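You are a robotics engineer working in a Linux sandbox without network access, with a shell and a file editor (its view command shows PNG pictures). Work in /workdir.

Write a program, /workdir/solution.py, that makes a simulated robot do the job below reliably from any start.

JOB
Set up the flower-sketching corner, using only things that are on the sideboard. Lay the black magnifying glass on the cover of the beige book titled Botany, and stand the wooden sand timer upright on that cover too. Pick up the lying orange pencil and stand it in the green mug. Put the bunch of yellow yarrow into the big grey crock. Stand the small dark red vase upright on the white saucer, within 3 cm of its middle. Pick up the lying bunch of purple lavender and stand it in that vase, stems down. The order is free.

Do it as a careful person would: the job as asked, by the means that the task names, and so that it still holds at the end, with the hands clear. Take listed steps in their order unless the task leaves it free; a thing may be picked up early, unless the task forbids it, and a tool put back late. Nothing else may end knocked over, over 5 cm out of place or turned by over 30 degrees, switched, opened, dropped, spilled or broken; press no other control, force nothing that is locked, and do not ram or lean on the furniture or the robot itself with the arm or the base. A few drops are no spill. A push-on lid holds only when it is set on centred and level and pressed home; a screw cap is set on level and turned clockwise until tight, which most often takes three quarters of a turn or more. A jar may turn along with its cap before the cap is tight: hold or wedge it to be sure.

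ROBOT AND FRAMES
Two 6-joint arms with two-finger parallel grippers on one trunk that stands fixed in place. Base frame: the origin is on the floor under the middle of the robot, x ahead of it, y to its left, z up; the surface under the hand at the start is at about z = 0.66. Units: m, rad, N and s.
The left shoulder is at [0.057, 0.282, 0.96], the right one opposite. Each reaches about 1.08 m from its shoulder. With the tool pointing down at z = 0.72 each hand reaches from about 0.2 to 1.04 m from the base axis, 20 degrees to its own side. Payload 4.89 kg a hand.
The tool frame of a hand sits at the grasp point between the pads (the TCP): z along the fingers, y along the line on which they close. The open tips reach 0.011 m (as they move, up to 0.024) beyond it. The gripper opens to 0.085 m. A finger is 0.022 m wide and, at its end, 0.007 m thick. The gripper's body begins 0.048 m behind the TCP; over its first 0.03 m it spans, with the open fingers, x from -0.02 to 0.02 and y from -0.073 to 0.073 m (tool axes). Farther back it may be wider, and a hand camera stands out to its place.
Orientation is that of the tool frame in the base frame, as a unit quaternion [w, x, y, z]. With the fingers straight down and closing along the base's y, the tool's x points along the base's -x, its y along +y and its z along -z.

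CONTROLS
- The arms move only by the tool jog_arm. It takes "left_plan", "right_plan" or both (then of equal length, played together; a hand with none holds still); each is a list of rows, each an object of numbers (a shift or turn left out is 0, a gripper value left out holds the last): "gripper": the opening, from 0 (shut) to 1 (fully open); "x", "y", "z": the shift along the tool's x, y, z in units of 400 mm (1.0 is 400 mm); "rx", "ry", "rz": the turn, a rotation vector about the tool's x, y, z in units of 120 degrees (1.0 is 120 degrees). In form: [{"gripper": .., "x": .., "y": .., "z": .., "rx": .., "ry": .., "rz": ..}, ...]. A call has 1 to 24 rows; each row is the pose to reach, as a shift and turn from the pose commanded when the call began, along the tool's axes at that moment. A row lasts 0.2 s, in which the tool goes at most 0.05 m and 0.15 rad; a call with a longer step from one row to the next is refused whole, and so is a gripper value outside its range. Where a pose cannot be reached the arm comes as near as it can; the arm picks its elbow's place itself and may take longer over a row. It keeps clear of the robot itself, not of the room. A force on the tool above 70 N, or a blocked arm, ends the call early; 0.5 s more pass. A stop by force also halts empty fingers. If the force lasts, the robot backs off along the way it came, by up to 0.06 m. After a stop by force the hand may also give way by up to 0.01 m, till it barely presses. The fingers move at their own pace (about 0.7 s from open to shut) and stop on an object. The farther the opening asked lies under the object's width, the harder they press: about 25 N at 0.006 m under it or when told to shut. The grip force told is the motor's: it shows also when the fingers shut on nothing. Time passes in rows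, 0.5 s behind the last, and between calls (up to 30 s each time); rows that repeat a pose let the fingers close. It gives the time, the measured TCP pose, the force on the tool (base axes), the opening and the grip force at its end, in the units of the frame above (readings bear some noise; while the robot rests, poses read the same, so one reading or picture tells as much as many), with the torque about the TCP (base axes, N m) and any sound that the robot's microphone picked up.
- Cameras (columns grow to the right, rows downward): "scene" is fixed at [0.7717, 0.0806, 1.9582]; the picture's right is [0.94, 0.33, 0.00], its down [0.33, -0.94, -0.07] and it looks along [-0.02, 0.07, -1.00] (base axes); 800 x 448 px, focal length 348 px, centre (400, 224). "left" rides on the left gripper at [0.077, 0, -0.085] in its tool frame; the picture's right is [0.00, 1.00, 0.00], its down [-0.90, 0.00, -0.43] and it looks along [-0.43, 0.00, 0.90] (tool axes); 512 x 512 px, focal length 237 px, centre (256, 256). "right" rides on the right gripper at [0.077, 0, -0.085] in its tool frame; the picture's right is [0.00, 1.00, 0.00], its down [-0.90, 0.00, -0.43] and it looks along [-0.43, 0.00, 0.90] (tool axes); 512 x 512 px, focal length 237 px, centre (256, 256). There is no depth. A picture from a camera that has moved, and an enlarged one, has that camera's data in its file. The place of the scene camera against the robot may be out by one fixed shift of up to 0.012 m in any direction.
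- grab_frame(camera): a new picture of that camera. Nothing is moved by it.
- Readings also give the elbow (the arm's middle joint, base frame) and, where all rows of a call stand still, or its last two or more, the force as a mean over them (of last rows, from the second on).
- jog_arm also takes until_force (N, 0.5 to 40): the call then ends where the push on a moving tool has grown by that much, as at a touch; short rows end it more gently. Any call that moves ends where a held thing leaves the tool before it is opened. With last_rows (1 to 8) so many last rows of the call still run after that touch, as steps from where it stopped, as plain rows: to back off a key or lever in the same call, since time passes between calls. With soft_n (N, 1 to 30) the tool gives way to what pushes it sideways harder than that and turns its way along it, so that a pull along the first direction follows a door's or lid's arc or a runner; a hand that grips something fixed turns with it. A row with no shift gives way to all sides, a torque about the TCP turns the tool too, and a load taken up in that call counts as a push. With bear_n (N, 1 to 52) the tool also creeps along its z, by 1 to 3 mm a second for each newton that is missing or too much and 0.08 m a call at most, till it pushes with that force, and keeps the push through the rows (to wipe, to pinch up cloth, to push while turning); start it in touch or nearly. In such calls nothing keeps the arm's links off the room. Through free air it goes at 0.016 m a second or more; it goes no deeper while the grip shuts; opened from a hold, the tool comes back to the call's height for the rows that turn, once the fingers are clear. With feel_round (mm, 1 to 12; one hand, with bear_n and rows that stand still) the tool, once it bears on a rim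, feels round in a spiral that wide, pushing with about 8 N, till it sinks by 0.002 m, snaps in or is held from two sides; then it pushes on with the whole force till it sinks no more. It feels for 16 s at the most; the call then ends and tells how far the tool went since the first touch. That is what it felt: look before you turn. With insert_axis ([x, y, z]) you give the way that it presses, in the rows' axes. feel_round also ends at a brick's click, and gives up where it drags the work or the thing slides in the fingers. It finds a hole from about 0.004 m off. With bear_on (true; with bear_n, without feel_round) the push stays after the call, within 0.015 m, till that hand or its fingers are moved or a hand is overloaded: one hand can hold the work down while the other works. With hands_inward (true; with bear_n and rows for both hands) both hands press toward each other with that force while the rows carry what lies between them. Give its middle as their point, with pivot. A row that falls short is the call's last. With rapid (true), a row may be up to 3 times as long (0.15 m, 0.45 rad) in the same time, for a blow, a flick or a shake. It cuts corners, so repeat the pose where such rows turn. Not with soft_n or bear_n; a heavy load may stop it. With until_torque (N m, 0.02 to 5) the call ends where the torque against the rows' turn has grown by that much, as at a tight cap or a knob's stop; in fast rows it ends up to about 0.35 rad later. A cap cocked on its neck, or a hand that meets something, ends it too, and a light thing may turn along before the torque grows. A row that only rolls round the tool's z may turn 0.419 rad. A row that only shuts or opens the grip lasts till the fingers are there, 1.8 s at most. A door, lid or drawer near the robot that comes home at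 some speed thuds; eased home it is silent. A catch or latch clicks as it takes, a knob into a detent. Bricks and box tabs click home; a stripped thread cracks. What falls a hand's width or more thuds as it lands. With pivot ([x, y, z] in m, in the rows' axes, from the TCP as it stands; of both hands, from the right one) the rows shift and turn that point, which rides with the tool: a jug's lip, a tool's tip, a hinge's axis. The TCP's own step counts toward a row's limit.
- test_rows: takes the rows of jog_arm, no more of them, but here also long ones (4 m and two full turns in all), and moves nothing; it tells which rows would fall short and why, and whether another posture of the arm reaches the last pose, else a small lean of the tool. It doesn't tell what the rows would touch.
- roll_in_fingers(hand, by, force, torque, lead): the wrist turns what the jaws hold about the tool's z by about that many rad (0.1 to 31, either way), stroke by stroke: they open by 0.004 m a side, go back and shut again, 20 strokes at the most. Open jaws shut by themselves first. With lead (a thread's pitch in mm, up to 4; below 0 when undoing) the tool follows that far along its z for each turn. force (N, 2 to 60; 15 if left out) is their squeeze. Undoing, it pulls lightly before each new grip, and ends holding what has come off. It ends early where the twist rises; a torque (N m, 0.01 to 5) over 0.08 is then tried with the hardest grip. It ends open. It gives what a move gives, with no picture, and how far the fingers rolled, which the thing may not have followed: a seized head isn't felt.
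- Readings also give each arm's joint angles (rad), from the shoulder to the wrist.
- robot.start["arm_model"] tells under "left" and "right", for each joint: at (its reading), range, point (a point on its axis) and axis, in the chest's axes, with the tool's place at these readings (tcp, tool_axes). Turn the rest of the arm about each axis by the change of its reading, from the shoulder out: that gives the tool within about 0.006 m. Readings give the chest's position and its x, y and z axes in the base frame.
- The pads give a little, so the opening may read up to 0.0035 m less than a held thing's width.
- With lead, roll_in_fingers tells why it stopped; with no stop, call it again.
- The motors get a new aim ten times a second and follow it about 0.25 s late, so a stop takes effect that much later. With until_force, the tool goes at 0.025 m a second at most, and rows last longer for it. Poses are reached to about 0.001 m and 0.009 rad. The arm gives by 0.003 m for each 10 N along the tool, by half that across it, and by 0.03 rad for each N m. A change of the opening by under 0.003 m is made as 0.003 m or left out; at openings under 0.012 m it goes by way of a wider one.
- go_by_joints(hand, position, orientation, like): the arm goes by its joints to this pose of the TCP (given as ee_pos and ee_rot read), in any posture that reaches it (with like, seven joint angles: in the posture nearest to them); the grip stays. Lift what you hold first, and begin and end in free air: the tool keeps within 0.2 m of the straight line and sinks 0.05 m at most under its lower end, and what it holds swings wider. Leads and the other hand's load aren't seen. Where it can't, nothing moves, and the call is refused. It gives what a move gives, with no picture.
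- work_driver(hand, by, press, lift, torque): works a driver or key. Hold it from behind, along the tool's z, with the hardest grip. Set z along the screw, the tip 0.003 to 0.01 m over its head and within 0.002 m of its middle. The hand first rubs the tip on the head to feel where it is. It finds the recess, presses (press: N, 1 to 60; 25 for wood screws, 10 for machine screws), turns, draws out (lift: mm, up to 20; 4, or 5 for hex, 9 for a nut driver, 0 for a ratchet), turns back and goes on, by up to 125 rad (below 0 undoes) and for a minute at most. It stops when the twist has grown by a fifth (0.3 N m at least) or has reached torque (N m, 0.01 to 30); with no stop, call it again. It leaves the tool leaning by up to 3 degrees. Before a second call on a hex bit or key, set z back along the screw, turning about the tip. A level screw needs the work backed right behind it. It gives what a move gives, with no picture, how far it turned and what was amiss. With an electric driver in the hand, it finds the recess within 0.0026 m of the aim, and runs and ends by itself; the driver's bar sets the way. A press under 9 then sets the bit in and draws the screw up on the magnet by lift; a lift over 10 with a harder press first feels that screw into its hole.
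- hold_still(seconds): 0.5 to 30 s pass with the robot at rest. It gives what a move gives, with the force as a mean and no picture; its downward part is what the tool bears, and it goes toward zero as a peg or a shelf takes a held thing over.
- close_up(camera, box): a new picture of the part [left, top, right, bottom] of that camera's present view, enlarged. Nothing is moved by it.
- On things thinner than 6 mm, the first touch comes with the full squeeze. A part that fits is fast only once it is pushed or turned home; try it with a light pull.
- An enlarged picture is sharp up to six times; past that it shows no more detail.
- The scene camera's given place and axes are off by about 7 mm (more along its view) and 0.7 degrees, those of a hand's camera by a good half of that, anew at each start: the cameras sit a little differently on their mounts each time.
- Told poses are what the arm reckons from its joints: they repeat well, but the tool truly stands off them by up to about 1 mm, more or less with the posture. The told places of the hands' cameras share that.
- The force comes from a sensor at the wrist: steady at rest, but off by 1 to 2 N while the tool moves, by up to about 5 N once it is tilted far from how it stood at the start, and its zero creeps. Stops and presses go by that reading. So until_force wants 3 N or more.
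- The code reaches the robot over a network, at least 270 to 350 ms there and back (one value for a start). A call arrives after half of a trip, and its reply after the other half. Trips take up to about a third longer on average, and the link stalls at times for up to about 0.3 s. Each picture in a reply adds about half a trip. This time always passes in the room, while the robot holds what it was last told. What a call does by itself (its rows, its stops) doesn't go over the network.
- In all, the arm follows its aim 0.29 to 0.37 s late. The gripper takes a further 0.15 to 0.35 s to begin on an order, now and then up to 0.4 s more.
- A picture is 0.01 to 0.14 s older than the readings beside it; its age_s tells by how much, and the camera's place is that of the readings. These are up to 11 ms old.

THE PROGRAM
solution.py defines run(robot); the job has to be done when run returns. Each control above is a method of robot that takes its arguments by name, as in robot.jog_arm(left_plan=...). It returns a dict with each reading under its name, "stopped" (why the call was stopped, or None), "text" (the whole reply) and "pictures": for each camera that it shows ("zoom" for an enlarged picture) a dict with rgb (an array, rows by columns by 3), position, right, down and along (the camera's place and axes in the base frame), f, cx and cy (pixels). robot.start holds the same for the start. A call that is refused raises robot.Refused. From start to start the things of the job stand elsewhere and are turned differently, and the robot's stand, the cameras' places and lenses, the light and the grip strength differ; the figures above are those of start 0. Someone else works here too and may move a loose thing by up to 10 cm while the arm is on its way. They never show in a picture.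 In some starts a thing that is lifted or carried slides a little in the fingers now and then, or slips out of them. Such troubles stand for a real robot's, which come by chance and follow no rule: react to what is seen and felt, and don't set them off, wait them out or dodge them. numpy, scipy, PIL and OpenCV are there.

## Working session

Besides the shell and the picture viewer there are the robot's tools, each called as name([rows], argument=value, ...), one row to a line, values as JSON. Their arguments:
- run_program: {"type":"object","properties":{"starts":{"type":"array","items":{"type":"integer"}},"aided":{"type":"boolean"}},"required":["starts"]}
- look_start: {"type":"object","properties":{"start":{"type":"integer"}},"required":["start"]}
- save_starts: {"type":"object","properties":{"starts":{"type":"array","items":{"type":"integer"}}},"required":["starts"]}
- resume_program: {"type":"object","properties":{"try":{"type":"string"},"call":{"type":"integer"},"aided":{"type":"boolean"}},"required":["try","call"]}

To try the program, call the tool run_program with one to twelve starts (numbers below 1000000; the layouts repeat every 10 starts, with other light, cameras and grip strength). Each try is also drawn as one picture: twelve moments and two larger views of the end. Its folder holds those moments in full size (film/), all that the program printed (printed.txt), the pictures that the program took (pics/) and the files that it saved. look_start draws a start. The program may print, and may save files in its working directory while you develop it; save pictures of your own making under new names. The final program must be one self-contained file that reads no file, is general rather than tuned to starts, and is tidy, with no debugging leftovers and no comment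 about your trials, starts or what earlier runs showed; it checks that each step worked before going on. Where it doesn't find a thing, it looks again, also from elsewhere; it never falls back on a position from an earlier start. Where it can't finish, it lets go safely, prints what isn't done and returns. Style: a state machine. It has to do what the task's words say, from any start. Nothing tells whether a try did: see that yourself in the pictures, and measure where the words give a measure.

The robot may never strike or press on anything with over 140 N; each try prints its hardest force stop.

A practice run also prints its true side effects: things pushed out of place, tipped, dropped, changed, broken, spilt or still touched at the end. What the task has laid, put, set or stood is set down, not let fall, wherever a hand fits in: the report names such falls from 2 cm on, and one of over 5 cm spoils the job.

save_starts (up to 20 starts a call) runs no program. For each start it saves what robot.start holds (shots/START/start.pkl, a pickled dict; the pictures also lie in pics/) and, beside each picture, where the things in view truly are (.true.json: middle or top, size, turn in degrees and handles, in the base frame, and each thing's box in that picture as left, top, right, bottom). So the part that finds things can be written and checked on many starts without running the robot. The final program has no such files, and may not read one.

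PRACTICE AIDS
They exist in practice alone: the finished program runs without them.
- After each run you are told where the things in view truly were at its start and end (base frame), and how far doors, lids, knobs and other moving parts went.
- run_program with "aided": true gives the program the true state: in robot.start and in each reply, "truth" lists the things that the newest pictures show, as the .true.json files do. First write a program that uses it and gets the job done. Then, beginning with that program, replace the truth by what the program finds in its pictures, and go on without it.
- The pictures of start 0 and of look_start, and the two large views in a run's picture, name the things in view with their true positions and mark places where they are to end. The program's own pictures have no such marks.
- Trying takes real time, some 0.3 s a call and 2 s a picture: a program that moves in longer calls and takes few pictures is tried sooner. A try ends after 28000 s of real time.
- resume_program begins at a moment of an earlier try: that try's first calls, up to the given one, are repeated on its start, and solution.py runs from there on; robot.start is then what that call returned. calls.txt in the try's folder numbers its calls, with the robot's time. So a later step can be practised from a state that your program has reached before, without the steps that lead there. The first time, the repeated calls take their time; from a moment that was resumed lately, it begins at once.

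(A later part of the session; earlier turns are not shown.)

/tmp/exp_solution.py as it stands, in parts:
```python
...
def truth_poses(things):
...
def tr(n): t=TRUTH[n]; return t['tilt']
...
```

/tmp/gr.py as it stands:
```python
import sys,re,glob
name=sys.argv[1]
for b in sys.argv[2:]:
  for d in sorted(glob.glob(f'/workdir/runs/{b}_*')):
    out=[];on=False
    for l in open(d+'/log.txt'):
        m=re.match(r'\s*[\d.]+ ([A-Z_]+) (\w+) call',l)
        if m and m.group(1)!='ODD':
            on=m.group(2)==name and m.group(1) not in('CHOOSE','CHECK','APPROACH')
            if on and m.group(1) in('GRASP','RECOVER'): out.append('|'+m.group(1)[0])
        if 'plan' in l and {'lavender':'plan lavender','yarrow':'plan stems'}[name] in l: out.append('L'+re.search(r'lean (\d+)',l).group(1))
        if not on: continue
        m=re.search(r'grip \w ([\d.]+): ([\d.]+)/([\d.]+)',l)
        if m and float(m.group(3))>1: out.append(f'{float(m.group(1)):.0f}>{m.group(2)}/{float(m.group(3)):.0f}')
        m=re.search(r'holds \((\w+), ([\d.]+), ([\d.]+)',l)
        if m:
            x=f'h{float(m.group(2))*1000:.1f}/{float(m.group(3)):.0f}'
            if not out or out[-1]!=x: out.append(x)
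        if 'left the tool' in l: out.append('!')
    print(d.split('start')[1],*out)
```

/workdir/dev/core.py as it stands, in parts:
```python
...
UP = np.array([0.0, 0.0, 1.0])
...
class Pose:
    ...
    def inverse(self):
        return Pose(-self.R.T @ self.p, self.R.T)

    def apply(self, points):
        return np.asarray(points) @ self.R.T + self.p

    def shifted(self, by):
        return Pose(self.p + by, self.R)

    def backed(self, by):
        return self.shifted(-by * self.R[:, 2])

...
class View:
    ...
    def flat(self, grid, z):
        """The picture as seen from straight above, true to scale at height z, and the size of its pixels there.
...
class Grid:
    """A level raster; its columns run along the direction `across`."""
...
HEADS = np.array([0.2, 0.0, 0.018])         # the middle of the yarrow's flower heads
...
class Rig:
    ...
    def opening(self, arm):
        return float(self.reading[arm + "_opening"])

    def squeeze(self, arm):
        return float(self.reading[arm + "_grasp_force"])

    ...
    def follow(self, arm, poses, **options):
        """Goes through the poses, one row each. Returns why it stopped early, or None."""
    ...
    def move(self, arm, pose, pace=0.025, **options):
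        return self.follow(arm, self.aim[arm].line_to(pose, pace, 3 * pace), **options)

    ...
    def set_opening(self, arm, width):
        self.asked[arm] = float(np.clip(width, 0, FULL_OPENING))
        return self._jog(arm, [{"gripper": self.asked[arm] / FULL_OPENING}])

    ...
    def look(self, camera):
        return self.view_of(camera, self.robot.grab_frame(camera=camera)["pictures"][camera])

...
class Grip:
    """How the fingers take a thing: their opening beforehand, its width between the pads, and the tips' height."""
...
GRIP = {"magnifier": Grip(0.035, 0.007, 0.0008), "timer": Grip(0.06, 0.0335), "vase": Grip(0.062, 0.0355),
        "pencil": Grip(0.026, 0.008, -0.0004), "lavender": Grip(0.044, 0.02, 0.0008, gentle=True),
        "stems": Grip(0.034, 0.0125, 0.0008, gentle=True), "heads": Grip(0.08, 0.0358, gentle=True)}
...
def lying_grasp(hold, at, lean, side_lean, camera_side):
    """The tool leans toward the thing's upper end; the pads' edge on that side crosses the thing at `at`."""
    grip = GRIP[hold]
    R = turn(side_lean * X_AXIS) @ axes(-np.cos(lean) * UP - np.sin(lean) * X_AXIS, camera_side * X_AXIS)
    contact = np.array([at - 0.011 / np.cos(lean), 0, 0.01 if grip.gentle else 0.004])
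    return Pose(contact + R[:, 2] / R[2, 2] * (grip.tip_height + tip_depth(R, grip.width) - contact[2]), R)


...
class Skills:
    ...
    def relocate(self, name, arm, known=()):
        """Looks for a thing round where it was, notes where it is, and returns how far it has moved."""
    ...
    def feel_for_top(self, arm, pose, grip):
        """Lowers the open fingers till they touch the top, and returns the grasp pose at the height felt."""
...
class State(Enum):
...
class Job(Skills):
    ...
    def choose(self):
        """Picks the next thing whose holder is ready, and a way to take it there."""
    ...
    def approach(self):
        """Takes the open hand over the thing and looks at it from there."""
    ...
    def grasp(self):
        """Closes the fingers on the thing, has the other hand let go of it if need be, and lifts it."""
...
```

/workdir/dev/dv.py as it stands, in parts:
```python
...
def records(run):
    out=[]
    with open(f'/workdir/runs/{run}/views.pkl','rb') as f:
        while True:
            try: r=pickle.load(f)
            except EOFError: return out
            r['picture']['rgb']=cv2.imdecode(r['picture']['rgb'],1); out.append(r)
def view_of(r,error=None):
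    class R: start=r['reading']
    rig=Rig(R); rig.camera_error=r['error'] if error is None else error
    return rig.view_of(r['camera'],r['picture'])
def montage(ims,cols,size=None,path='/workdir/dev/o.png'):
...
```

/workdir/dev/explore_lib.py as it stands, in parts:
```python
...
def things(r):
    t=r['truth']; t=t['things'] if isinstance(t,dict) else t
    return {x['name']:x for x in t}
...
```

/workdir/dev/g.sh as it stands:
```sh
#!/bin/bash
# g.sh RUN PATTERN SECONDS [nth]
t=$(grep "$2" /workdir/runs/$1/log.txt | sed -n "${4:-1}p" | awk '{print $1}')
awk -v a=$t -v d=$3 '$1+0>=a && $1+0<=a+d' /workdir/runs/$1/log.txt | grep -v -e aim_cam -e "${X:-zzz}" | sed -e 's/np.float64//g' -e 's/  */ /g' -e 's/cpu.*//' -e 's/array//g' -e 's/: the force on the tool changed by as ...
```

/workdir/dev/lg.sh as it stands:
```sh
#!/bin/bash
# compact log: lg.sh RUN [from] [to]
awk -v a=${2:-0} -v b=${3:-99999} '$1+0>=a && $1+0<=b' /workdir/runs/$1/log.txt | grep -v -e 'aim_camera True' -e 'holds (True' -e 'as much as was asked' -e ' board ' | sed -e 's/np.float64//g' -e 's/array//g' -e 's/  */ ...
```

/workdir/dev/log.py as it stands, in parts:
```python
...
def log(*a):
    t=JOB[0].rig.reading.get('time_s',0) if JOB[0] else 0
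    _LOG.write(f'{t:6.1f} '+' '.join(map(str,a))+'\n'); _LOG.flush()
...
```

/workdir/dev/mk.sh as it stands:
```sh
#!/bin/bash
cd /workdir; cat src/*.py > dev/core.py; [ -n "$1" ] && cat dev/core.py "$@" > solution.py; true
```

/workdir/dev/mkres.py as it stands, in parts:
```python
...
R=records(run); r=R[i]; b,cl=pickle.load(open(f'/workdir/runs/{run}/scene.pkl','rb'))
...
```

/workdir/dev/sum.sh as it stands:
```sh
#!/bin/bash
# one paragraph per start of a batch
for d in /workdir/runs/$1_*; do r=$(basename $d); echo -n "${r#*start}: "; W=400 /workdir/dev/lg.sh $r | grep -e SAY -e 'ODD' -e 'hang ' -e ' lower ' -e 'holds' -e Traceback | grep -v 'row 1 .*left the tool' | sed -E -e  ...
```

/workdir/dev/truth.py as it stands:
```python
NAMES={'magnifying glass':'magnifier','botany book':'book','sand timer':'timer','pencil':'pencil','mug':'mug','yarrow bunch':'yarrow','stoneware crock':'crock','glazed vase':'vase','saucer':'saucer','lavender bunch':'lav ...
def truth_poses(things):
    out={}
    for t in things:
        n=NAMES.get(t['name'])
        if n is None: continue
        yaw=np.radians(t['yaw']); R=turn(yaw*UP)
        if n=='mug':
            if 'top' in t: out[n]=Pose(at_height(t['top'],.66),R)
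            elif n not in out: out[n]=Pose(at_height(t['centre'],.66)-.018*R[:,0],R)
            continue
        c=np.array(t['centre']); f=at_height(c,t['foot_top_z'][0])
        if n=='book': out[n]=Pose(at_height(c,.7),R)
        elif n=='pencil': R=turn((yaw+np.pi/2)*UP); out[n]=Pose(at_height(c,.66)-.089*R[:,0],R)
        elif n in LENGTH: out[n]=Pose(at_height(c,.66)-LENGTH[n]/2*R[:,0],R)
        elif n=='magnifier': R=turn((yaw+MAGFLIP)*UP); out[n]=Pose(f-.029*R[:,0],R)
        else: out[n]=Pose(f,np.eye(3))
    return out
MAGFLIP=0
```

run_program(starts=[40,42,44,46,23,28,35,31], aided=true)

```text
start 40: the program ran to its end; ended at 546 s after 257 calls; force stops 0; side effects: cut yarrow broken; cut lavender broken; picture: runs/052_start40/film.png
truly, at the start (base frame, m): magnifying glass middle [0.772, 0.004, 0.664], turned 54.0 degrees; botany book middle [0.773, -0.237, 0.696], turned -36.0 degrees; sand timer middle [0.727, 0.198, 0.7], turned 89.0 degrees; pencil middle [0.276, 0.162, 0.664], turned 45.0 degrees; yarrow bunch middle [0.435, 0.211, 0.678], turned -49.0 degrees; stoneware crock middle [0.969, -0.066, 0.779], turned 126.0 degrees; glazed vase middle [0.616, 0.067, 0.715], turned 80.0 degrees; saucer middle [0.489, -0.094, 0.669], turned -133.0 degrees; lavender bunch middle [0.525, 0.402, 0.671], turned 161.0 degrees; red vase top [0.616, 0.067, 0.665], turned 80.0 degrees
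truly, at the end (base frame, m): magnifying glass middle [0.793, -0.209, 0.704], turned -30.0 degrees; botany book middle [0.773, -0.237, 0.696], turned -36.0 degrees; sand timer middle [0.755, -0.266, 0.74], turned 60.0 degrees; pencil middle [0.36, 0.587, 0.739], turned 168.0 degrees; mug top [0.371, 0.572, 0.667], turned -111.0 degrees; yarrow bunch middle [0.969, -0.067, 0.755], turned 109.0 degrees; stoneware crock middle [0.969, -0.066, 0.779], turned 126.0 degrees; glazed vase middle [0.488, -0.095, 0.72], turned 66.0 degrees; saucer middle [0.489, -0.094, 0.669], turned -133.0 degrees; lavender bunch middle [0.485, -0.091, 0.774], turned -118.0 degrees; red vase top [0.488, -0.095, 0.67], turned 66.0 degrees
truly, parts that move: right sideboard door turns from 0 (shut) to 100 (open) degrees: 0 at the start, 0 to 0 on the way, 0 at the end; middle sideboard door turns from 0 (shut) to 100 (open) degrees: 0 at the start, 0 to 0 on the way, 0 at the end
grasp: the thing has left the fingers

start 42: the program ran to its end; ended at 546 s after 239 calls; force stops 0; side effects: cut lavender broken; picture: runs/052_start42/film.png
truly, at the start (base frame, m): magnifying glass middle [0.609, -0.114, 0.664], turned 29.0 degrees; botany book middle [0.809, -0.272, 0.696], turned -36.0 degrees; sand timer middle [0.742, 0.152, 0.7], turned -59.0 degrees; pencil middle [0.312, 0.127, 0.664], turned 45.0 degrees; mug top [0.604, 0.356, 0.667], turned 152.0 degrees; yarrow bunch middle [0.471, 0.176, 0.678], turned -49.0 degrees; stoneware crock middle [0.989, -0.078, 0.779], turned 47.0 degrees; glazed vase middle [0.7, 0.021, 0.715], turned 92.0 degrees; saucer middle [0.545, -0.01, 0.669], turned -45.0 degrees; lavender bunch middle [0.582, 0.224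, 0.671], turned -45.0 degrees
truly, at the end (base frame, m): magnifying glass middle [0.789, -0.301, 0.704], turned -29.0 degrees; botany book middle [0.809, -0.272, 0.696], turned -36.0 degrees; sand timer middle [0.832, -0.245, 0.74], turned -89.0 degrees; pencil middle [0.611, 0.374, 0.741], turned 66.0 degrees; mug top [0.604, 0.356, 0.667], turned 152.0 degrees; yarrow bunch middle [0.984, -0.082, 0.757], turned 104.0 degrees; stoneware crock middle [0.989, -0.078, 0.779], turned 47.0 degrees; glazed vase middle [0.545, -0.009, 0.72], turned 92.0 degrees; saucer middle [0.545, -0.01, 0.669], turned -45.0 degrees; lavender bunch middle [0.55, -0.012, 0.777], turned 66.0 degrees; red vase top [0.545, -0.009, 0.67], turned 92.0 degrees
truly, parts that move: middle sideboard door turns from 0 (shut) to 100 (open) degrees: 0 at the start, 0 to 0 on the way, 0 at the end

start 44: the program ran to its end; ended at 489 s after 232 calls; force stops 0; side effects: cut lavender broken; picture: runs/052_start44/film.png
truly, at the start (base frame, m): magnifying glass middle [0.525, -0.178, 0.664], turned 170.0 degrees; botany book middle [0.738, -0.272, 0.696], turned -36.0 degrees; sand timer middle [0.791, 0.07, 0.7], turned 2.0 degrees; pencil middle [0.241, 0.127, 0.664], turned 45.0 degrees; mug top [0.476, 0.414, 0.667], turned -138.0 degrees; yarrow bunch middle [0.4, 0.176, 0.678], turned -49.0 degrees; stoneware crock middle [0.867, -0.077, 0.779], turned -45.0 degrees; glazed vase middle [0.636, 0.108, 0.715], turned 106.0 degrees; saucer middle [0.541, 0.005, 0.669], turned -64.0 degrees; lavender bunch middle [0.518, 0.228, 0.671], turned -52.0 degrees
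truly, at the end (base frame, m): magnifying glass middle [0.718, -0.302, 0.704], turned 150.0 degrees; botany book middle [0.738, -0.272, 0.696], turned -36.0 degrees; sand timer middle [0.76, -0.246, 0.74], turned -11.0 degrees; pencil middle [0.482, 0.432, 0.739], turned 136.0 degrees; mug top [0.476, 0.414, 0.667], turned -138.0 degrees; yarrow bunch middle [0.868, -0.095, 0.747], turned -151.0 degrees; stoneware crock middle [0.867, -0.077, 0.779], turned -45.0 degrees; glazed vase middle [0.541, 0.006, 0.72], turned 106.0 degrees; saucer middle [0.541, 0.005, 0.669], turned -64.0 degrees; lavender bunch middle [0.545, 0.0, 0.774], turned -137.0 degrees; red vase top [0.541, 0.006, 0.67], turned 106.0 degrees

start 46: the program ran to its end; ended at 497 s after 231 calls; force stops 0; side effects: cut lavender broken; picture: runs/052_start46/film.png
truly, at the start (base frame, m): magnifying glass middle [0.467, -0.169, 0.664], turned 126.0 degrees; botany book middle [0.738, -0.272, 0.696], turned -36.0 degrees; sand timer middle [0.68, 0.204, 0.7], turned 46.0 degrees; pencil middle [0.241, 0.127, 0.664], turned 45.0 degrees; mug top [0.36, 0.435, 0.667], turned 14.0 degrees; yarrow bunch middle [0.4, 0.176, 0.678], turned -49.0 degrees; stoneware crock middle [0.867, -0.077, 0.779], turned -45.0 degrees; glazed vase middle [0.733, 0.033, 0.715], turned -32.0 degrees; saucer middle [0.525, -0.052, 0.669], turned -142.0 degrees; lavender bunch middle [0.535, 0.198, 0.671], turned 139.0 degrees
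truly, at the end (base frame, m): magnifying glass middle [0.719, -0.301, 0.704], turned 135.0 degrees; botany book middle [0.738, -0.272, 0.696], turned -36.0 degrees; sand timer middle [0.762, -0.246, 0.74], turned 17.0 degrees; pencil middle [0.35, 0.452, 0.739], turned 132.0 degrees; mug top [0.36, 0.435, 0.667], turned 14.0 degrees; yarrow bunch middle [0.859, -0.097, 0.747], turned 178.0 degrees; stoneware crock middle [0.867, -0.077, 0.779], turned -45.0 degrees; glazed vase middle [0.527, -0.051, 0.72], turned -32.0 degrees; saucer middle [0.525, -0.052, 0.669], turned -142.0 degrees; lavender bunch middle [0.529, -0.058, 0.773], turned -155.0 degrees; red vase top [0.527, -0.051, 0.67], turned -32.0 degrees

start 23: the program ran to its end; ended at 699 s after 319 calls; force stops 0; side effects: cut lavender broken; picture: runs/052_start23/film.png
truly, at the start (base frame, m): magnifying glass middle [0.676, -0.169, 0.664], turned -132.0 degrees; botany book middle [0.809, -0.343, 0.696], turned -36.0 degrees; sand timer middle [0.652, -0.033, 0.7], turned -114.0 degrees; pencil middle [0.312, 0.056, 0.664], turned 45.0 degrees; mug top [0.452, 0.363, 0.667], turned 151.0 degrees; yarrow bunch middle [0.471, 0.105, 0.678], turned -49.0 degrees; stoneware crock middle [0.938, -0.148, 0.779], turned -45.0 degrees; glazed vase middle [0.779, 0.105, 0.715], turned 58.0 degrees; saucer middle [0.503, -0.156, 0.669], turned -63.0 degrees; lavender bunch middle [0.624, 0.198, 0.671], turned 127.0 degrees; red vase top [0.779, 0.105, 0.665], turned 58.0 degrees
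truly, at the end (base frame, m): magnifying glass middle [0.788, -0.37, 0.704], turned 150.0 degrees; botany book middle [0.809, -0.343, 0.696], turned -36.0 degrees; sand timer middle [0.832, -0.316, 0.74], turned -144.0 degrees; pencil middle [0.438, 0.38, 0.742], turned -1.0 degrees; mug top [0.452, 0.363, 0.667], turned 151.0 degrees; yarrow bunch middle [0.938, -0.14, 0.747], turned 94.0 degrees; stoneware crock middle [0.938, -0.148, 0.779], turned -45.0 degrees; glazed vase middle [0.503, -0.153, 0.72], turned 40.0 degrees; saucer middle [0.503, -0.156, 0.669], turned -63.0 degrees; lavender bunch middle [0.506, -0.155, 0.776], turned 108.0 degrees; red vase top [0.503, -0.153, 0.67], turned 40.0 degrees
truly, parts that move: right sideboard door turns from 0 (shut) to 100 (open) degrees: 0 at the start, 0 to 0 on the way, 0 at the end
carry: stopped in row 15 (right hand): the held thing left the tool; t | grasp: stopped in row 4 (right hand): the held thing left the tool; th | grasp: the fingers did not close on the thing as expected

start 28: the program ran to its end; ended at 497 s after 240 calls; force stops 0; side effects: none; picture: runs/052_start28/film.png
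truly, at the start (base frame, m): magnifying glass middle [0.691, -0.126, 0.664], turned 154.0 degrees; botany book middle [0.809, -0.272, 0.696], turned -36.0 degrees; sand timer middle [0.879, 0.053, 0.7], turned 141.0 degrees; pencil middle [0.312, 0.127, 0.664], turned 45.0 degrees; mug top [0.443, 0.47, 0.667], turned 152.0 degrees; yarrow bunch middle [0.471, 0.176, 0.678], turned -49.0 degrees; stoneware crock middle [0.938, -0.077, 0.779], turned -45.0 degrees; glazed vase middle [0.788, 0.003, 0.715], turned 177.0 degrees; saucer middle [0.561, -0.022, 0.669], turned 129.0 degrees; lavender bunch middle [0.702, 0.225, 0.671], turned -25.0 degrees
truly, at the end (base frame, m): magnifying glass middle [0.79, -0.301, 0.704], turned 150.0 degrees; botany book middle [0.809, -0.272, 0.696], turned -36.0 degrees; sand timer middle [0.829, -0.244, 0.74], turned 117.0 degrees; pencil middle [0.452, 0.49, 0.742], turned 29.0 degrees; yarrow bunch middle [0.94, -0.078, 0.756], turned -153.0 degrees; stoneware crock middle [0.938, -0.077, 0.779], turned -45.0 degrees; glazed vase middle [0.561, -0.019, 0.72], turned 173.0 degrees; saucer middle [0.561, -0.022, 0.669], turned 129.0 degrees; lavender bunch middle [0.559, -0.016, 0.781], turned -115.0 degrees; red vase top [0.561, -0.019, 0.67], turned 173.0 degrees
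grasp: the pencil has been moved

start 35: the program ran to its end; ended at 979 s after 422 calls; force stops 0; side effects: red vase tipped; cut yarrow broken; cut lavender broken; picture: runs/052_start35/film.png
truly, at the start (base frame, m): magnifying glass middle [0.42, -0.177, 0.664], turned -146.0 degrees; botany book middle [0.479, -0.415, 0.696], turned -81.0 degrees; sand timer middle [0.699, -0.134, 0.7], turned -176.0 degrees; pencil middle [0.41, 0.219, 0.664], turned 0.0 degrees; mug top [0.768, 0.438, 0.667], turned 170.0 degrees; yarrow bunch middle [0.557, 0.142, 0.678], turned -94.0 degrees; stoneware crock middle [0.708, -0.368, 0.779], turned -90.0 degrees; glazed vase middle [0.597, -0.21, 0.715], turned 13.0 degrees; saucer middle [0.575, -0.063, 0.669], turned 164.0 degrees; lavender bunch middle [0.764, 0.052, 0.671], turned 115.0 degrees; red vase top [0.597, -0.21, 0.665], turned 13.0 degrees
truly, at the end (base frame, m): magnifying glass middle [0.514, -0.408, 0.704], turned 105.0 degrees; botany book middle [0.479, -0.415, 0.696], turned -81.0 degrees; sand timer middle [0.445, -0.42, 0.74], turned 155.0 degrees; pencil middle [0.783, 0.453, 0.741], turned -97.0 degrees; mug top [0.768, 0.438, 0.667], turned 170.0 degrees; yarrow bunch middle [0.71, -0.367, 0.754], turned -112.0 degrees; stoneware crock middle [0.708, -0.368, 0.779], turned -90.0 degrees; glazed vase middle [0.642, -0.268, 0.694], turned -26.0 degrees; saucer middle [0.575, -0.063, 0.669], turned 164.0 degrees; lavender bunch middle [0.61, -0.313, 0.706], turned -116.0 degrees; red vase top [0.666, -0.225, 0.686], turned -26.0 degrees
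truly, parts that move: right sideboard door turns from 0 (shut) to 100 (open) degrees: 0 at the start, 0 to 0 on the way, 0 at the end
carry: stopped in row 4 (right hand): the held thing left the tool; th | the lavender cannot be found | the vase cannot be found | Not done: the vase stands on the saucer | Not done: the lavender stands in the vase

start 31: the program ran to its end; ended at 507 s after 232 calls; force stops 0; side effects: cut lavender broken; picture: runs/052_start31/film.png
truly, at the start (base frame, m): magnifying glass middle [0.595, -0.245, 0.664], turned 53.0 degrees; botany book middle [0.773, -0.308, 0.696], turned -36.0 degrees; sand timer middle [0.749, 0.071, 0.7], turned 141.0 degrees; pencil middle [0.276, 0.091, 0.664], turned 45.0 degrees; mug top [0.484, 0.394, 0.667], turned -175.0 degrees; yarrow bunch middle [0.435, 0.14, 0.678], turned -49.0 degrees; stoneware crock middle [0.902, -0.113, 0.779], turned -45.0 degrees; glazed vase middle [0.791, 0.004, 0.715], turned -107.0 degrees; saucer middle [0.504, -0.127, 0.669], turned 92.0 degrees; lavender bunch middle [0.6, 0.255, 0.671], turned 138.0 degrees
truly, at the end (base frame, m): magnifying glass middle [0.754, -0.336, 0.704], turned -30.0 degrees; botany book middle [0.774, -0.308, 0.696], turned -36.0 degrees; sand timer middle [0.795, -0.28, 0.74], turned 131.0 degrees; pencil middle [0.496, 0.412, 0.742], turned -76.0 degrees; mug top [0.484, 0.394, 0.667], turned -175.0 degrees; yarrow bunch middle [0.895, -0.104, 0.774], turned -161.0 degrees; stoneware crock middle [0.902, -0.113, 0.779], turned -45.0 degrees; glazed vase middle [0.506, -0.127, 0.72], turned -112.0 degrees; saucer middle [0.504, -0.127, 0.669], turned 92.0 degrees; lavender bunch middle [0.511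, -0.134, 0.777], turned -3.0 degrees; red vase top [0.506, -0.127, 0.67], turned -112.0 degrees
truly, parts that move: right sideboard door turns from 0 (shut) to 100 (open) degrees: 0 at the start, 0 to 0 on the way, 0 at the end; middle sideboard door turns from 0 (shut) to 100 (open) degrees: 0 at the start, 0 to 0 on the way, 0 at the end
```

```bash
cd /workdir; sed -i "s/        if 'left the tool' in l: out.append('!')/        if 'left the tool' in l: out.append('!')\n        m=re.search(r'squeeze_gently (\\\\S+)',l)\n        if m: out.append('='+m.group(1).split('>')[1])/" /tmp/gr.py; python3 /tmp/gr.py lavender 052; python3 /tmp/gr.py yarrow 052; grep -h gripped runs/052*/log.txt | awk '{$1="";$2="";printf "%s;",$0}'; echo; bash dev/sum.sh 052
```

```text
23 L20 |G 17>23.7/22 22>24.9/7 =24.9/6.0 h24.9/6 ! ! |R h18.3/0 L20 |G 17>24.0/23 22>24.9/6 =24.9/5.6 h24.9/6 ! ! |R h18.3/0 L10 |G 9>11.1/7 =11.1/6.6 |R L20 |G 17>23.7/20 21>24.9/7 =24.9/6.5 h24.9/6 h24.9/7 h24.0/5 h24.0/6
28 L11 |G 17>18.4/5 14>18.4/9 =18.4/8.5 h18.4/8 h18.4/9 h17.9/8
31 L20 |G 17>23.6/19 21>24.3/7 =24.3/7.0 h24.3/7 h24.3/6
35 L10 |G 17>24.1/24 21>24.4/9 =24.4/10.4 h24.4/10 h24.4/11 h26.7/22 h26.7/17 h26.4/15
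40 L10 |G 17>22.9/18 20>23.2/11 =23.2/10.5 h23.2/10 h22.0/7 h22.0/6
42 L20 |G 17>23.1/15 20>23.5/9 =23.5/8.9 h23.5/9 h22.5/6 h22.5/7
44 L20 |G 17>22.6/20 19>22.9/11 =22.9/10.3 h22.9/10 h22.9/9 h22.9/10
46 L20 |G 17>21.6/26 =21.6/19.2 h21.6/19 h21.6/20 h21.6/19
23 L20 |G 9>13.2/9 =13.2/8.8 h13.2/9 |G 32>37.2/10 =37.2/10.2 h36.0/7 h36.0/8 h36.0/7 h36.0/8 h36.0/7
28 L10 |G 9>13.1/9 =13.1/9.1 h13.1/9 |G 32>36.0/10 =35.5/9.4 h34.7/7
31 L10 |G 9>13.3/8 =13.3/8.7 h13.3/9 h13.3/8 h13.3/9 |G 32>36.1/10 =36.1/9.6 h35.7/8
35 L20 |G 9>12.8/13 =12.8/13.8 h12.8/14 h12.8/13 h12.8/14 |G 32>37.1/13 =37.1/12.9 h35.1/9 h33.9/4 h33.6/4 h33.9/3 h33.6/4 h33.6/3 h33.6/4 h33.6/3 h33.6/4 h33.6/3 h33.6/4 h33.6/3 h33.6/4 h33.6/3 h33.6/4 ! ! |R h29.6/0
40 L20 |G 9>12.8/11 =12.8/10.3 h12.8/10 h12.8/11 h12.8/10 |G 32>36.0/11 =35.7/9.9 h34.8/8 h34.8/7 h34.8/8
42 L20 |G 9>12.8/9 =12.8/9.1 h12.8/9 |G 32>35.9/8 =35.9/9.5 h35.3/7 h35.3/6
44 L10 |G 9>12.9/11 =12.9/10.3 h12.9/10 |G 32>35.9/13 =35.9/12.3 h34.8/8 h34.0/5
46 L10 |G 9>12.8/13 =12.8/13.4 h12.8/13 |G 32>36.4/13 =36.4/13.2 h34.7/8 h34.7/9 h34.0/7
  [-0. 0.2 0. ] -1.6;  [ 0. -0.2 0. ] 0.1;  [ 0.1 -5.5 0. ] 1.4;  [ 0. -1.2 0. ] 0.1;  [-0. 1.5 0. ] -1.6;  [0.1 5.8 0. ] -1.2;  [0. 0.9 0. ] -0.5;  [0.1 6.2 0. ] -1.9;  [0. 0.9 0. ] -0.5;  [0.1 4.3 0. ] -1.9;  [ 0. -3.1 0. ] 2.9;  [0.3 8.9 0. ] -3.2;  [-0. -1.4 0. ] 2.3;  [ 0. -0.2 0. ] 0.1;  [-0. 1.5 0. ] -1.6;  [0.1 4. 0. ] -1.9;  [0. 1.9 0. ] -1.1;  [0.1 4.8 0. ] -1.9;
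23: L0.0004 L-0.0001 H1[2.7 -0.2 -5.5]6.5 L-0.0012 L0.0003  364.3 ODD 156 ['heard: thu', 'row 15 (right hand): LEFT']  368.4 SAY carry: row 15 (right hand): LEFT  373.6 holds (False, 0.0183, 0.1)  424.9 ODD 186 ['row 4 (right hand): LEFT']  426.7 SAY grasp: row 4 (right hand): LEFT  431.9 holds (False, 0.0183, 0.0)  486.7 SAY grasp: the fingers did not close on the thing as expected H2[0.4 3.4 5.6]1.9 H1[0.8 0. -0.2]0.2 L-0.0063 L-0.0062 H1[-0.9 -0. -1.6]0.2 L-0.0049 
28: L-0.0004 L0.0005 H1[3.1 0.2 7.6]0.7 L0.0005 L-0.0028 H2[3. -2. 6.5]2.7 H1[2.7 0.4 -0.4]0.8 L-0.0045  409.5 SAY grasp: the pencil has been moved L-0.0021 
31: L0.0001 L0.0074 H1[0.1 0.1 5.3]1.0 L0.0012 L-0.0007 H2[0.5 -3.2 2.3]3.8 H1[6.2 -0.8 1.2]1.1 H1[1.3 -0.2 0.8]0.7 L-0.0069 H1[1.8 0.2 0. ]0.2 L-0.0014 
35: L0.0025 L0.0015 H1[-12.3 -1.1 3.1]2.1 H1[-12.3 -1.1 3.1]2.1 H1[-12.3 -1.1 2.9]2.1 H1[-12.3 -1.1 2.8]2.1 H1[-11.7 -1. 2.7]2.1 H1[-11.7 -1. 2.5]2.1 H1[-10.4 -0.9 2.9]0.9 H1[-11.7 -1. 2.5]2.1 H1[-11.7 -1. 2.4]2.1 H1[-11.7 -1. 2.4]2.1 H1[-11.7 -1. 2.4]2.1 H1[-11.7 -1. 2.2]2.1 H1[-11.7 -1. 2.2]2.1 H1[-11.7 -1. 2.2]2.1 H1[-11.8 -1. 2.1]2.1 H1[-11.7 -1. 2.2]2.1 H1[-11.1 -0.9 2. ]2.1  535.1 ODD 201 ['heard: thu', 'row 4 (right hand): LEFT']  537.0 SAY carry: row 4 (right hand): LEFT  542.0 holds (False, 0.0296, 0.1) L-0.0015 H2[-3.8 -22.7 39.9]18.9 H1[-1.8 -0.1 -2.1]1.0 L-0.0049 L-0.0027  742.0 ODD 294 ['heard: thu'] L-0.0023  901.7 SAY the lavender cannot be found  963.9 SAY the vase cannot be found  979.2 SAY Not done: the vase stands on the saucer  979.2 SAY Not done: the lavender stands in the vase 
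40: L-0.0001 L0.0002 H1[-4.4 -0.1 -0.3]0.7 L-0.0016  311.1 holds (False, 0.0328, 1.1)  311.1 SAY grasp: the thing has left the fingers  311.1 holds (False, 0.0328, 1.1) L-0.0017 H2[-3.7 -12.2 3.4]6.9 H1[1.5 -0.1 -0.4]1.0 H1[1.5 -0.1 -0.4]1.0 L-0.0058 H1[0.9 0.1 1.2]0.2 L0.0052 
42: L0.0025 L0.0005 H1[-9.8 0. -8. ]2.4 L-0.0011 L-0.0026 H2[1.4 0.4 4.7]1.0 H2[-5.4 -1. -2.7]2.0 H1[1.6 0.1 0.1]0.8 L-0.0051 H1[-0.1 0. -0.1]0.2 L0.0029 
44: L0.0004 L0.0012 H1[-25. -0.1 4.7]3.2 L-0.0031 L-0.0002 H2[1.4 0.3 5.3]3.3 H2[2.8 1. -1. ]5.8 L-0.0064 H1[0. 0. -0.7]0.2 L0.0038 
46: L-0.0 L0.0001 H1[-6.8 -0. 3.3]0.2 L-0.0083 L-0.0019 H2[0. -1.4 5.2]4.9 H1[3.3 0.3 -0.3]1.6 L-0.0064 H1[0.4 -0. -1.4]0.9 L0.0049 
```

```bash
cd /workdir; W=150 bash dev/g.sh 052_start40 "GRASP yarrow" 165 | grep -v -e '^ *[0-9.]* see' -e 'holds (True' ; echo; W=150 bash dev/g.sh 052_start35 "ALIGN yarrow" 36 | grep -v 'holds (True'
```

```text
 179.6 end approach ([0.435, 0.211, 0.678], -49.0, 1) 
 179.6 GRASP yarrow call 70
 185.2 ODD 74 ['stopped in row 5 (left hand)']
 188.2 feel_for_top 0.001
 191.4 grip l 9.2: 12.8/10.6
 192.7 squeeze_gently 9.2>12.8/10.3
 192.7 gripped [ 0. -3.1 0. ] 2.9
 197.1 end grasp ([0.434, 0.211, 0.748], -48.0, 1) 
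 197.1 CARRY yarrow call 81
 204.4 end carry ([0.409, 0.2, 0.863], 158.0, 91) 
 204.4 HAND_OVER yarrow call 83
 204.4 plan heads right flip 1.0 cost 4.2 lean 90 side 1.0 down [ 0.9724 -0.0713 0.8657] 
 204.4 APPROACH yarrow call 83
 214.0 end approach ([0.409, 0.201, 0.863], 158.0, 91) 
 214.0 GRASP yarrow call 87
 221.8 grip r 32.5: 36.0/11.0
 223.1 squeeze_gently 32.5>35.7/9.9
 224.6 grip l 30.8: 30.7/0.1
 230.2 end grasp ([0.409, 0.202, 0.932], 156.0, 91) 
 230.2 CARRY yarrow call 95
 248.8 end carry ([0.963, -0.087, 1.031], 164.0, 78) 
 248.8 ALIGN yarrow call 100
 250.6 grip l 85.0: 85.3/0.0
 260.2 hang 1 shift in tool [-4.4 -0.1 -0.3] turn 0.7 eyes [(160, (0.43))]
 262.7 end align ([0.963, -0.087, 1.031], 163.0, 78) 
 262.7 SET_DOWN yarrow call 106
 277.9 ODD 110 ['stopped in row 12 (right hand)']
 281.1 lower ((-0.0016), ([-0.9, 0. , 2.1]), 0.0348, 7.5)
 283.2 grip r 52.8: 52.8/0.1
 285.4 end set_down ([0.969, -0.067, 0.755], 109.0, 46) 
 285.4 CHECK yarrow call 113
 285.4 area yellow right #33 7.8
 285.4 end check ([0.969, -0.067, 0.755], 109.0, 46) 
 285.4 CHOOSE yarrow call 114
 285.4 plan vase left flip 1.0 cost 0.3 lean 0 side -1.0 down [ 0.489 -0.0942 0.774 ] 
 285.4 APPROACH vase call 114
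 299.2 end approach ([0.616, 0.067, 0.715], 80.0, 0) 
 299.2 GRASP vase call 120
 307.7 grip l 0.0: 34.8/33.6
 311.1 holds (False, 0.0328, 1.1)
 311.1 end grasp ([0.605, 0.064, 0.723], 75.0, 6) 
 311.1 SAY grasp: the thing has left the fingers
 311.1 RECOVER vase call 127
 311.1 holds (False, 0.0328, 1.1)
 313.1 grip l 62.0: 62.3/0.0
 316.8 end recover ([0.611, 0.066, 0.715], 77.0, 0) 
 316.8 SEARCH vase call 129
 325.2 end search ([0.611, 0.066, 0.715], 77.0, 0) 
 325.2 CHOOSE vase call 136
 325.2 plan vase left flip 1.0 cost 0.6 lean 0 side -1.0 down [ 0.489 -0.0942 0.774 ] 
 325.2 APPROACH vase call 136
 338.9 end approach ([0.611, 0.066, 0.715], 77.0, 0) 
 338.9 GRASP vase call 142


 247.4 end carry ([0.722, -0.372, 1.028], -100.0, 89) 
 247.4 ALIGN yarrow call 98
 249.5 grip l 85.0: 85.3/0.1
 257.1 see end #31x1 0.58/1.00 [-0.197 -0.009 0. ] 2 sight_lower_end
 257.1 hang 1 shift in tool [-12.3 -1.1 3.1] turn 2.1 eyes [(157, (0.31))]
 257.1 see crock #31x1 0.40/0.98 [ 0.707 -0.366 0.66 ] 0 find_near
 257.1 end align ([0.722, -0.372, 1.028], -99.0, 89) 
 257.1 CARRY yarrow call 103
 266.2 end carry ([0.722, -0.372, 1.028], -99.0, 89) 
 266.2 ALIGN yarrow call 105
 273.9 see end #33x1 0.57/1.00 [-0.197 -0.009 0. ] 2 sight_lower_end
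 273.9 hang 1 shift in tool [-12.3 -1.1 3.1] turn 2.1 eyes [(157, (0.31))]
 273.9 see crock #33x1 0.39/0.98 [ 0.707 -0.366 0.66 ] 0 find_near
 273.9 end align ([0.722, -0.372, 1.028], -101.0, 89) 
 273.9 CARRY yarrow call 109
 282.9 end carry ([0.722, -0.372, 1.028], -102.0, 89) 
 282.9 ALIGN yarrow call 111
```

```bash
cd /workdir; cat > /tmp/x1.py <<'EOF'
KEY={'lavender':'lavender bunch','yarrow':'yarrow bunch'}
def experiment(s):
    rig=s.rig; name='lavender'
    s.choose(); t=s.transfer; arm=t.arm; s.approach(); cam=np.sign(t.grasp.R[0,0])
    G=lying_grasp(name,.134,np.radians(10),0,cam)
    P0=s.scene.things[name]@G; rig.move(arm,P0.backed(.11),.015); rig.move(arm,P0.backed(.05),.015); err=s.feel_for_top(arm,P0,GRIP[name]).p[2]-P0.p[2]; log('RESULT err',err)
    for at,tip in [(.134,8),(.134,6),(.134,4.5),(.134,3),(.134,2),(.134,1),(.134,0),(.126,4.5),(.126,2),(.126,0),(.116,4),(.116,1),(.141,4.5)]:
        rig.move(arm,P0.backed(.11),.02); s.relocate(name,arm); T=s.scene.things[name]; Tt=truth_poses(TRUTH.values())[name]
        GRIP[name]=Grip(0.044,.02,tip/1000,True); G=lying_grasp(name,at,np.radians(10),0,cam)
        P=(T@G).shifted(err*UP); rig.move(arm,P.backed(.03),.02); rig.move(arm,P,.01); out=[]; w=23.5
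        for k in range(10):
            st=rig.set_opening(arm,w/1000); o,f=rig.opening(arm)*1000,rig.squeeze(arm)
            if f>.8 or st: out.append(f"{w:.1f}>{o:.1f}/{f:.0f}"+'!'*bool(st))
            if f>6 and o-w>2.3 or w<6: break
            w-=3.1
        st2=rig.move(arm,P.shifted(.04*UP),.008) or rig.follow(arm,[P.shifted(z*UP) for z in (.07,.04,.07,.04,.04)]); rig.look(arm); c=(rig.opening(arm)*1000,rig.squeeze(arm)); tr=TRUTH[KEY[name]]
        out+=['up %.1f/%.1f'%c+'!'*bool(st2),'tilt',tr['tilt'],'z',tr['centre'][2]]
        rig.move(arm,P,.008); rig.set_opening(arm,.044)
        log('RESULT',f'at {at:.3f} tip {tip} off {(Tt.inverse()@T).p[0]*1000:.1f}:',*out); P0=P
    rig.move(arm,P.shifted(.08*UP),.015)
    return State.DONE
EOF
python3 dev/mkres.py 029_start46 44 "magnifier timer yarrow vase" /tmp/x1.py
```

```text
(no output)
```

resume_program(try="029_start46", call=143, aided=true)

```text
start 46: the program ran to its end; ended at 643 s after 176 calls; force stops 0; side effects: cut lavender broken; picture: runs/053_start46/film.png
truly, at the start (base frame, m): magnifying glass middle [0.467, -0.169, 0.664], turned 126.0 degrees; botany book middle [0.738, -0.272, 0.696], turned -36.0 degrees; sand timer middle [0.68, 0.204, 0.7], turned 46.0 degrees; pencil middle [0.241, 0.127, 0.664], turned 45.0 degrees; mug top [0.36, 0.435, 0.667], turned 14.0 degrees; yarrow bunch middle [0.4, 0.176, 0.678], turned -49.0 degrees; stoneware crock middle [0.867, -0.077, 0.779], turned -45.0 degrees; glazed vase middle [0.733, 0.033, 0.715], turned -32.0 degrees; saucer middle [0.525, -0.052, 0.669], turned -142.0 degrees; lavender bunch middle [0.535, 0.198, 0.671], turned 139.0 degrees
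truly, at the end (base frame, m): magnifying glass middle [0.718, -0.303, 0.704], turned 134.0 degrees; botany book middle [0.738, -0.272, 0.696], turned -36.0 degrees; sand timer middle [0.765, -0.246, 0.74], turned 16.0 degrees; pencil middle [0.241, 0.127, 0.664], turned 45.0 degrees; mug top [0.36, 0.435, 0.667], turned 14.0 degrees; yarrow bunch middle [0.87, -0.089, 0.746], turned -130.0 degrees; stoneware crock middle [0.867, -0.077, 0.779], turned -45.0 degrees; glazed vase middle [0.525, -0.049, 0.72], turned -33.0 degrees; saucer middle [0.525, -0.052, 0.669], turned -141.0 degrees; lavender bunch middle [0.515, 0.17, 0.664], turned 145.0 degrees; red vase top [0.525, -0.049, 0.67], turned -33.0 degrees; mug middle [0.377, 0.439, 0.707], turned 14.0 degrees; mint bunch middle [0.229, 0.376, 0.67], turned 127.0 degrees
Not done: the lavender stands in the vase | Not done: the pencil stands in the mug
```

```bash
cd /workdir; grep -e RESULT runs/053_start46/log.txt | cut -c15-250
```

```text
err 0.0014850225931369865
at 0.134 tip 8 off 0.8: 17.3>18.7/3 14.2>17.6/15 up 12.8/0.0! tilt 2 z 0.671
at 0.134 tip 6 off 0.8: 17.3>15.7/23 14.2>16.0/7 11.1>15.7/18 up 15.7/17.7 tilt 2 z 0.711
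at 0.134 tip 4.5 off 0.8: 14.2>16.0/3 11.1>15.1/17 up 15.1/16.5 tilt 2 z 0.711
at 0.134 tip 3 off 0.8: 20.4>19.6/2 17.3>18.7/5 14.2>15.7/8! 11.1>15.1/10! up 14.8/15.3 tilt 3 z 0.709
at 0.134 tip 2 off 0.8: 20.4>21.6/6 17.3>21.2/16 up 21.2/16.5 tilt 3 z 0.713
at 0.134 tip 1 off 1.5: 20.4>22.0/6 17.3>21.2/16 up 21.2/16.1 tilt 2 z 0.711
at 0.134 tip 0 off 0.8: 20.4>22.0/5 17.3>21.2/16 up 21.2/15.9 tilt 2 z 0.711
at 0.126 tip 4.5 off 0.8: 14.2>14.4/1 11.1>13.7/10 up 13.7/9.6 tilt 2 z 0.711
at 0.126 tip 2 off 0.8: 17.3>19.6/7 up 19.6/6.4 tilt 3 z 0.712
at 0.126 tip 0 off 0.8: 17.3>19.3/3 14.2>18.0/15 up 18.0/14.5 tilt 2 z 0.711
at 0.116 tip 4 off 0.8: 14.2>17.3/14 up 12.1/0.0! tilt 174 z 0.664
at 0.116 tip 1 off 1.4: 20.4>21.2/2! 17.3>20.0/11 up 20.0/11.1 tilt 173 z 0.704
at 0.141 tip 4.5 off 1.4: 20.4>22.9/8 up 22.9/7.8 tilt 174 z 0.704
```

```bash
cd /workdir; cat > /tmp/v2.py <<'EOF'
exec(open('/workdir/dev/dv.py').read())
ims=[]
for run in ('052_start40','052_start44','052_start35','052_start28'):
    R=records(run); r=[r for r in R if r['hold']=='heads' and r['state']=='approach'][0]; v=view_of(r)
    T=Pose(*r['things']['yarrow']); h=T.apply(HEADS)
    g=Grid(h,(.07,.04),.0003,T.R[:,1]); rgb,_=v.flat(g,h[2]+.003); rgb=np.clip(rgb[::-1],0,255).astype(np.uint8).copy()
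    H,W=g.shape; cv2.rectangle(rgb,(W//2-37,H//2-62),(W//2+37,H//2+62),(255,0,255),1); ims.append(rgb)
r=[r for r in records('052_start40') if r['hold']=='stems' and r['state']=='approach'][0]; v=view_of(r); T=Pose(*r['things']['yarrow'])
g=Grid(T.apply([.13,0,0]),(.11,.063),.00047,T.R[:,0]); ims.append(v.flat(g,.678)[0][::-1])
r=[r for r in records('052_start44') if r['hold']=='heads' and r['state']=='align'][1]; ims.append(r['picture']['rgb'])
montage(ims,2,(467,267))
EOF
python3 /tmp/v2.py
```

```text
(no output)
```

View /workdir/dev/o.png

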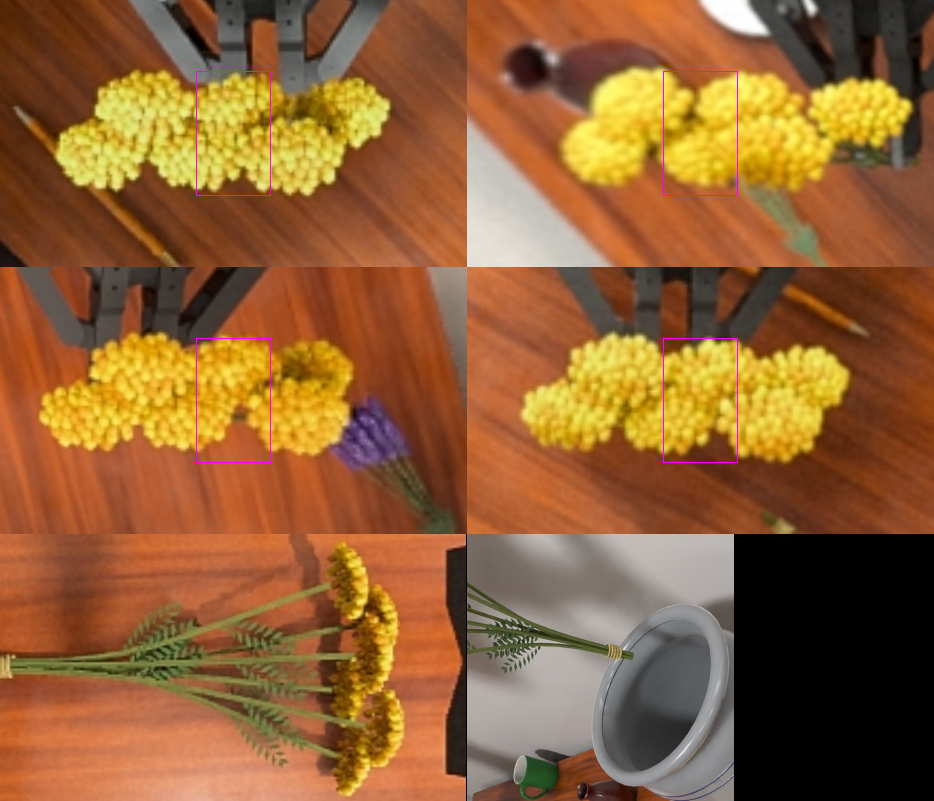

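```bash
cd /workdir; printf 'def run(robot):\n    robot.hold_still(seconds=0.5)\n' > solution.py; sed -n 88,96p runs/052_start40/calls.txt | tr '\n' ';'
```

```text
88 215.9 s jog_arm;89 219.1 s jog_arm;90 221.8 s jog_arm;91 223.1 s hold_still;92 224.6 s jog_arm;93 226.8 s jog_arm;94 228.5 s jog_arm;95 230.2 s jog_arm;96 236.2 s jog_arm;
```

resume_program(try="052_start40", call=89)

```text
start 40: the program ran to its end; ended at 221 s after 1 calls; force stops 0; side effects: cut yarrow is still touched; picture: runs/054_start40/film.png
truly, at the start (base frame, m): magnifying glass middle [0.772, 0.004, 0.664], turned 54.0 degrees; botany book middle [0.773, -0.237, 0.696], turned -36.0 degrees; sand timer middle [0.727, 0.198, 0.7], turned 89.0 degrees; pencil middle [0.276, 0.162, 0.664], turned 45.0 degrees; yarrow bunch middle [0.435, 0.211, 0.678], turned -49.0 degrees; stoneware crock middle [0.969, -0.066, 0.779], turned 126.0 degrees; glazed vase middle [0.616, 0.067, 0.715], turned 80.0 degrees; saucer middle [0.489, -0.094, 0.669], turned -133.0 degrees; lavender bunch middle [0.525, 0.402, 0.671], turned 161.0 degrees; red vase top [0.616, 0.067, 0.665], turned 80.0 degrees
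truly, at the end (base frame, m): magnifying glass middle [0.793, -0.209, 0.704], turned -30.0 degrees; botany book middle [0.773, -0.237, 0.696], turned -36.0 degrees; sand timer middle [0.755, -0.266, 0.74], turned 60.0 degrees; pencil middle [0.276, 0.162, 0.664], turned 45.0 degrees; yarrow bunch middle [0.409, 0.201, 0.863], turned 158.0 degrees; stoneware crock middle [0.969, -0.066, 0.779], turned 126.0 degrees; glazed vase middle [0.616, 0.067, 0.715], turned 80.0 degrees; saucer middle [0.489, -0.094, 0.669], turned -133.0 degrees; lavender bunch middle [0.525, 0.402, 0.671], turned 161.0 degrees; red vase top [0.616, 0.067, 0.665], turned 80.0 degrees; mint bunch middle [0.264, 0.411, 0.67], turned 127.0 degrees; mug middle [0.365, 0.555, 0.707], turned -111.0 degrees
truly, parts that move: right sideboard door turns from 0 (shut) to 100 (open) degrees: 0 at the start, 0 to 0 on the way, 0 at the end; middle sideboard door turns from 0 (shut) to 100 (open) degrees: 0 at the start, 0 to 0 on the way, 0 at the end
```

resume_program(try="052_start40", call=90)

```text
start 40: the program ran to its end; ended at 223 s after 1 calls; force stops 0; side effects: cut yarrow broken; cut yarrow is still touched; picture: runs/055_start40/film.png
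truly, at the start (base frame, m): magnifying glass middle [0.772, 0.004, 0.664], turned 54.0 degrees; botany book middle [0.773, -0.237, 0.696], turned -36.0 degrees; sand timer middle [0.727, 0.198, 0.7], turned 89.0 degrees; pencil middle [0.276, 0.162, 0.664], turned 45.0 degrees; yarrow bunch middle [0.435, 0.211, 0.678], turned -49.0 degrees; stoneware crock middle [0.969, -0.066, 0.779], turned 126.0 degrees; glazed vase middle [0.616, 0.067, 0.715], turned 80.0 degrees; saucer middle [0.489, -0.094, 0.669], turned -133.0 degrees; lavender bunch middle [0.525, 0.402, 0.671], turned 161.0 degrees; red vase top [0.616, 0.067, 0.665], turned 80.0 degrees
truly, at the end (base frame, m): magnifying glass middle [0.793, -0.209, 0.704], turned -30.0 degrees; botany book middle [0.773, -0.237, 0.696], turned -36.0 degrees; sand timer middle [0.755, -0.266, 0.74], turned 60.0 degrees; pencil middle [0.276, 0.162, 0.664], turned 45.0 degrees; yarrow bunch middle [0.409, 0.201, 0.862], turned 155.0 degrees; stoneware crock middle [0.969, -0.066, 0.779], turned 126.0 degrees; glazed vase middle [0.616, 0.067, 0.715], turned 80.0 degrees; saucer middle [0.489, -0.094, 0.669], turned -133.0 degrees; lavender bunch middle [0.525, 0.402, 0.671], turned 161.0 degrees; red vase top [0.616, 0.067, 0.665], turned 80.0 degrees; mint bunch middle [0.264, 0.411, 0.67], turned 127.0 degrees; mug middle [0.365, 0.555, 0.707], turned -111.0 degrees
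```

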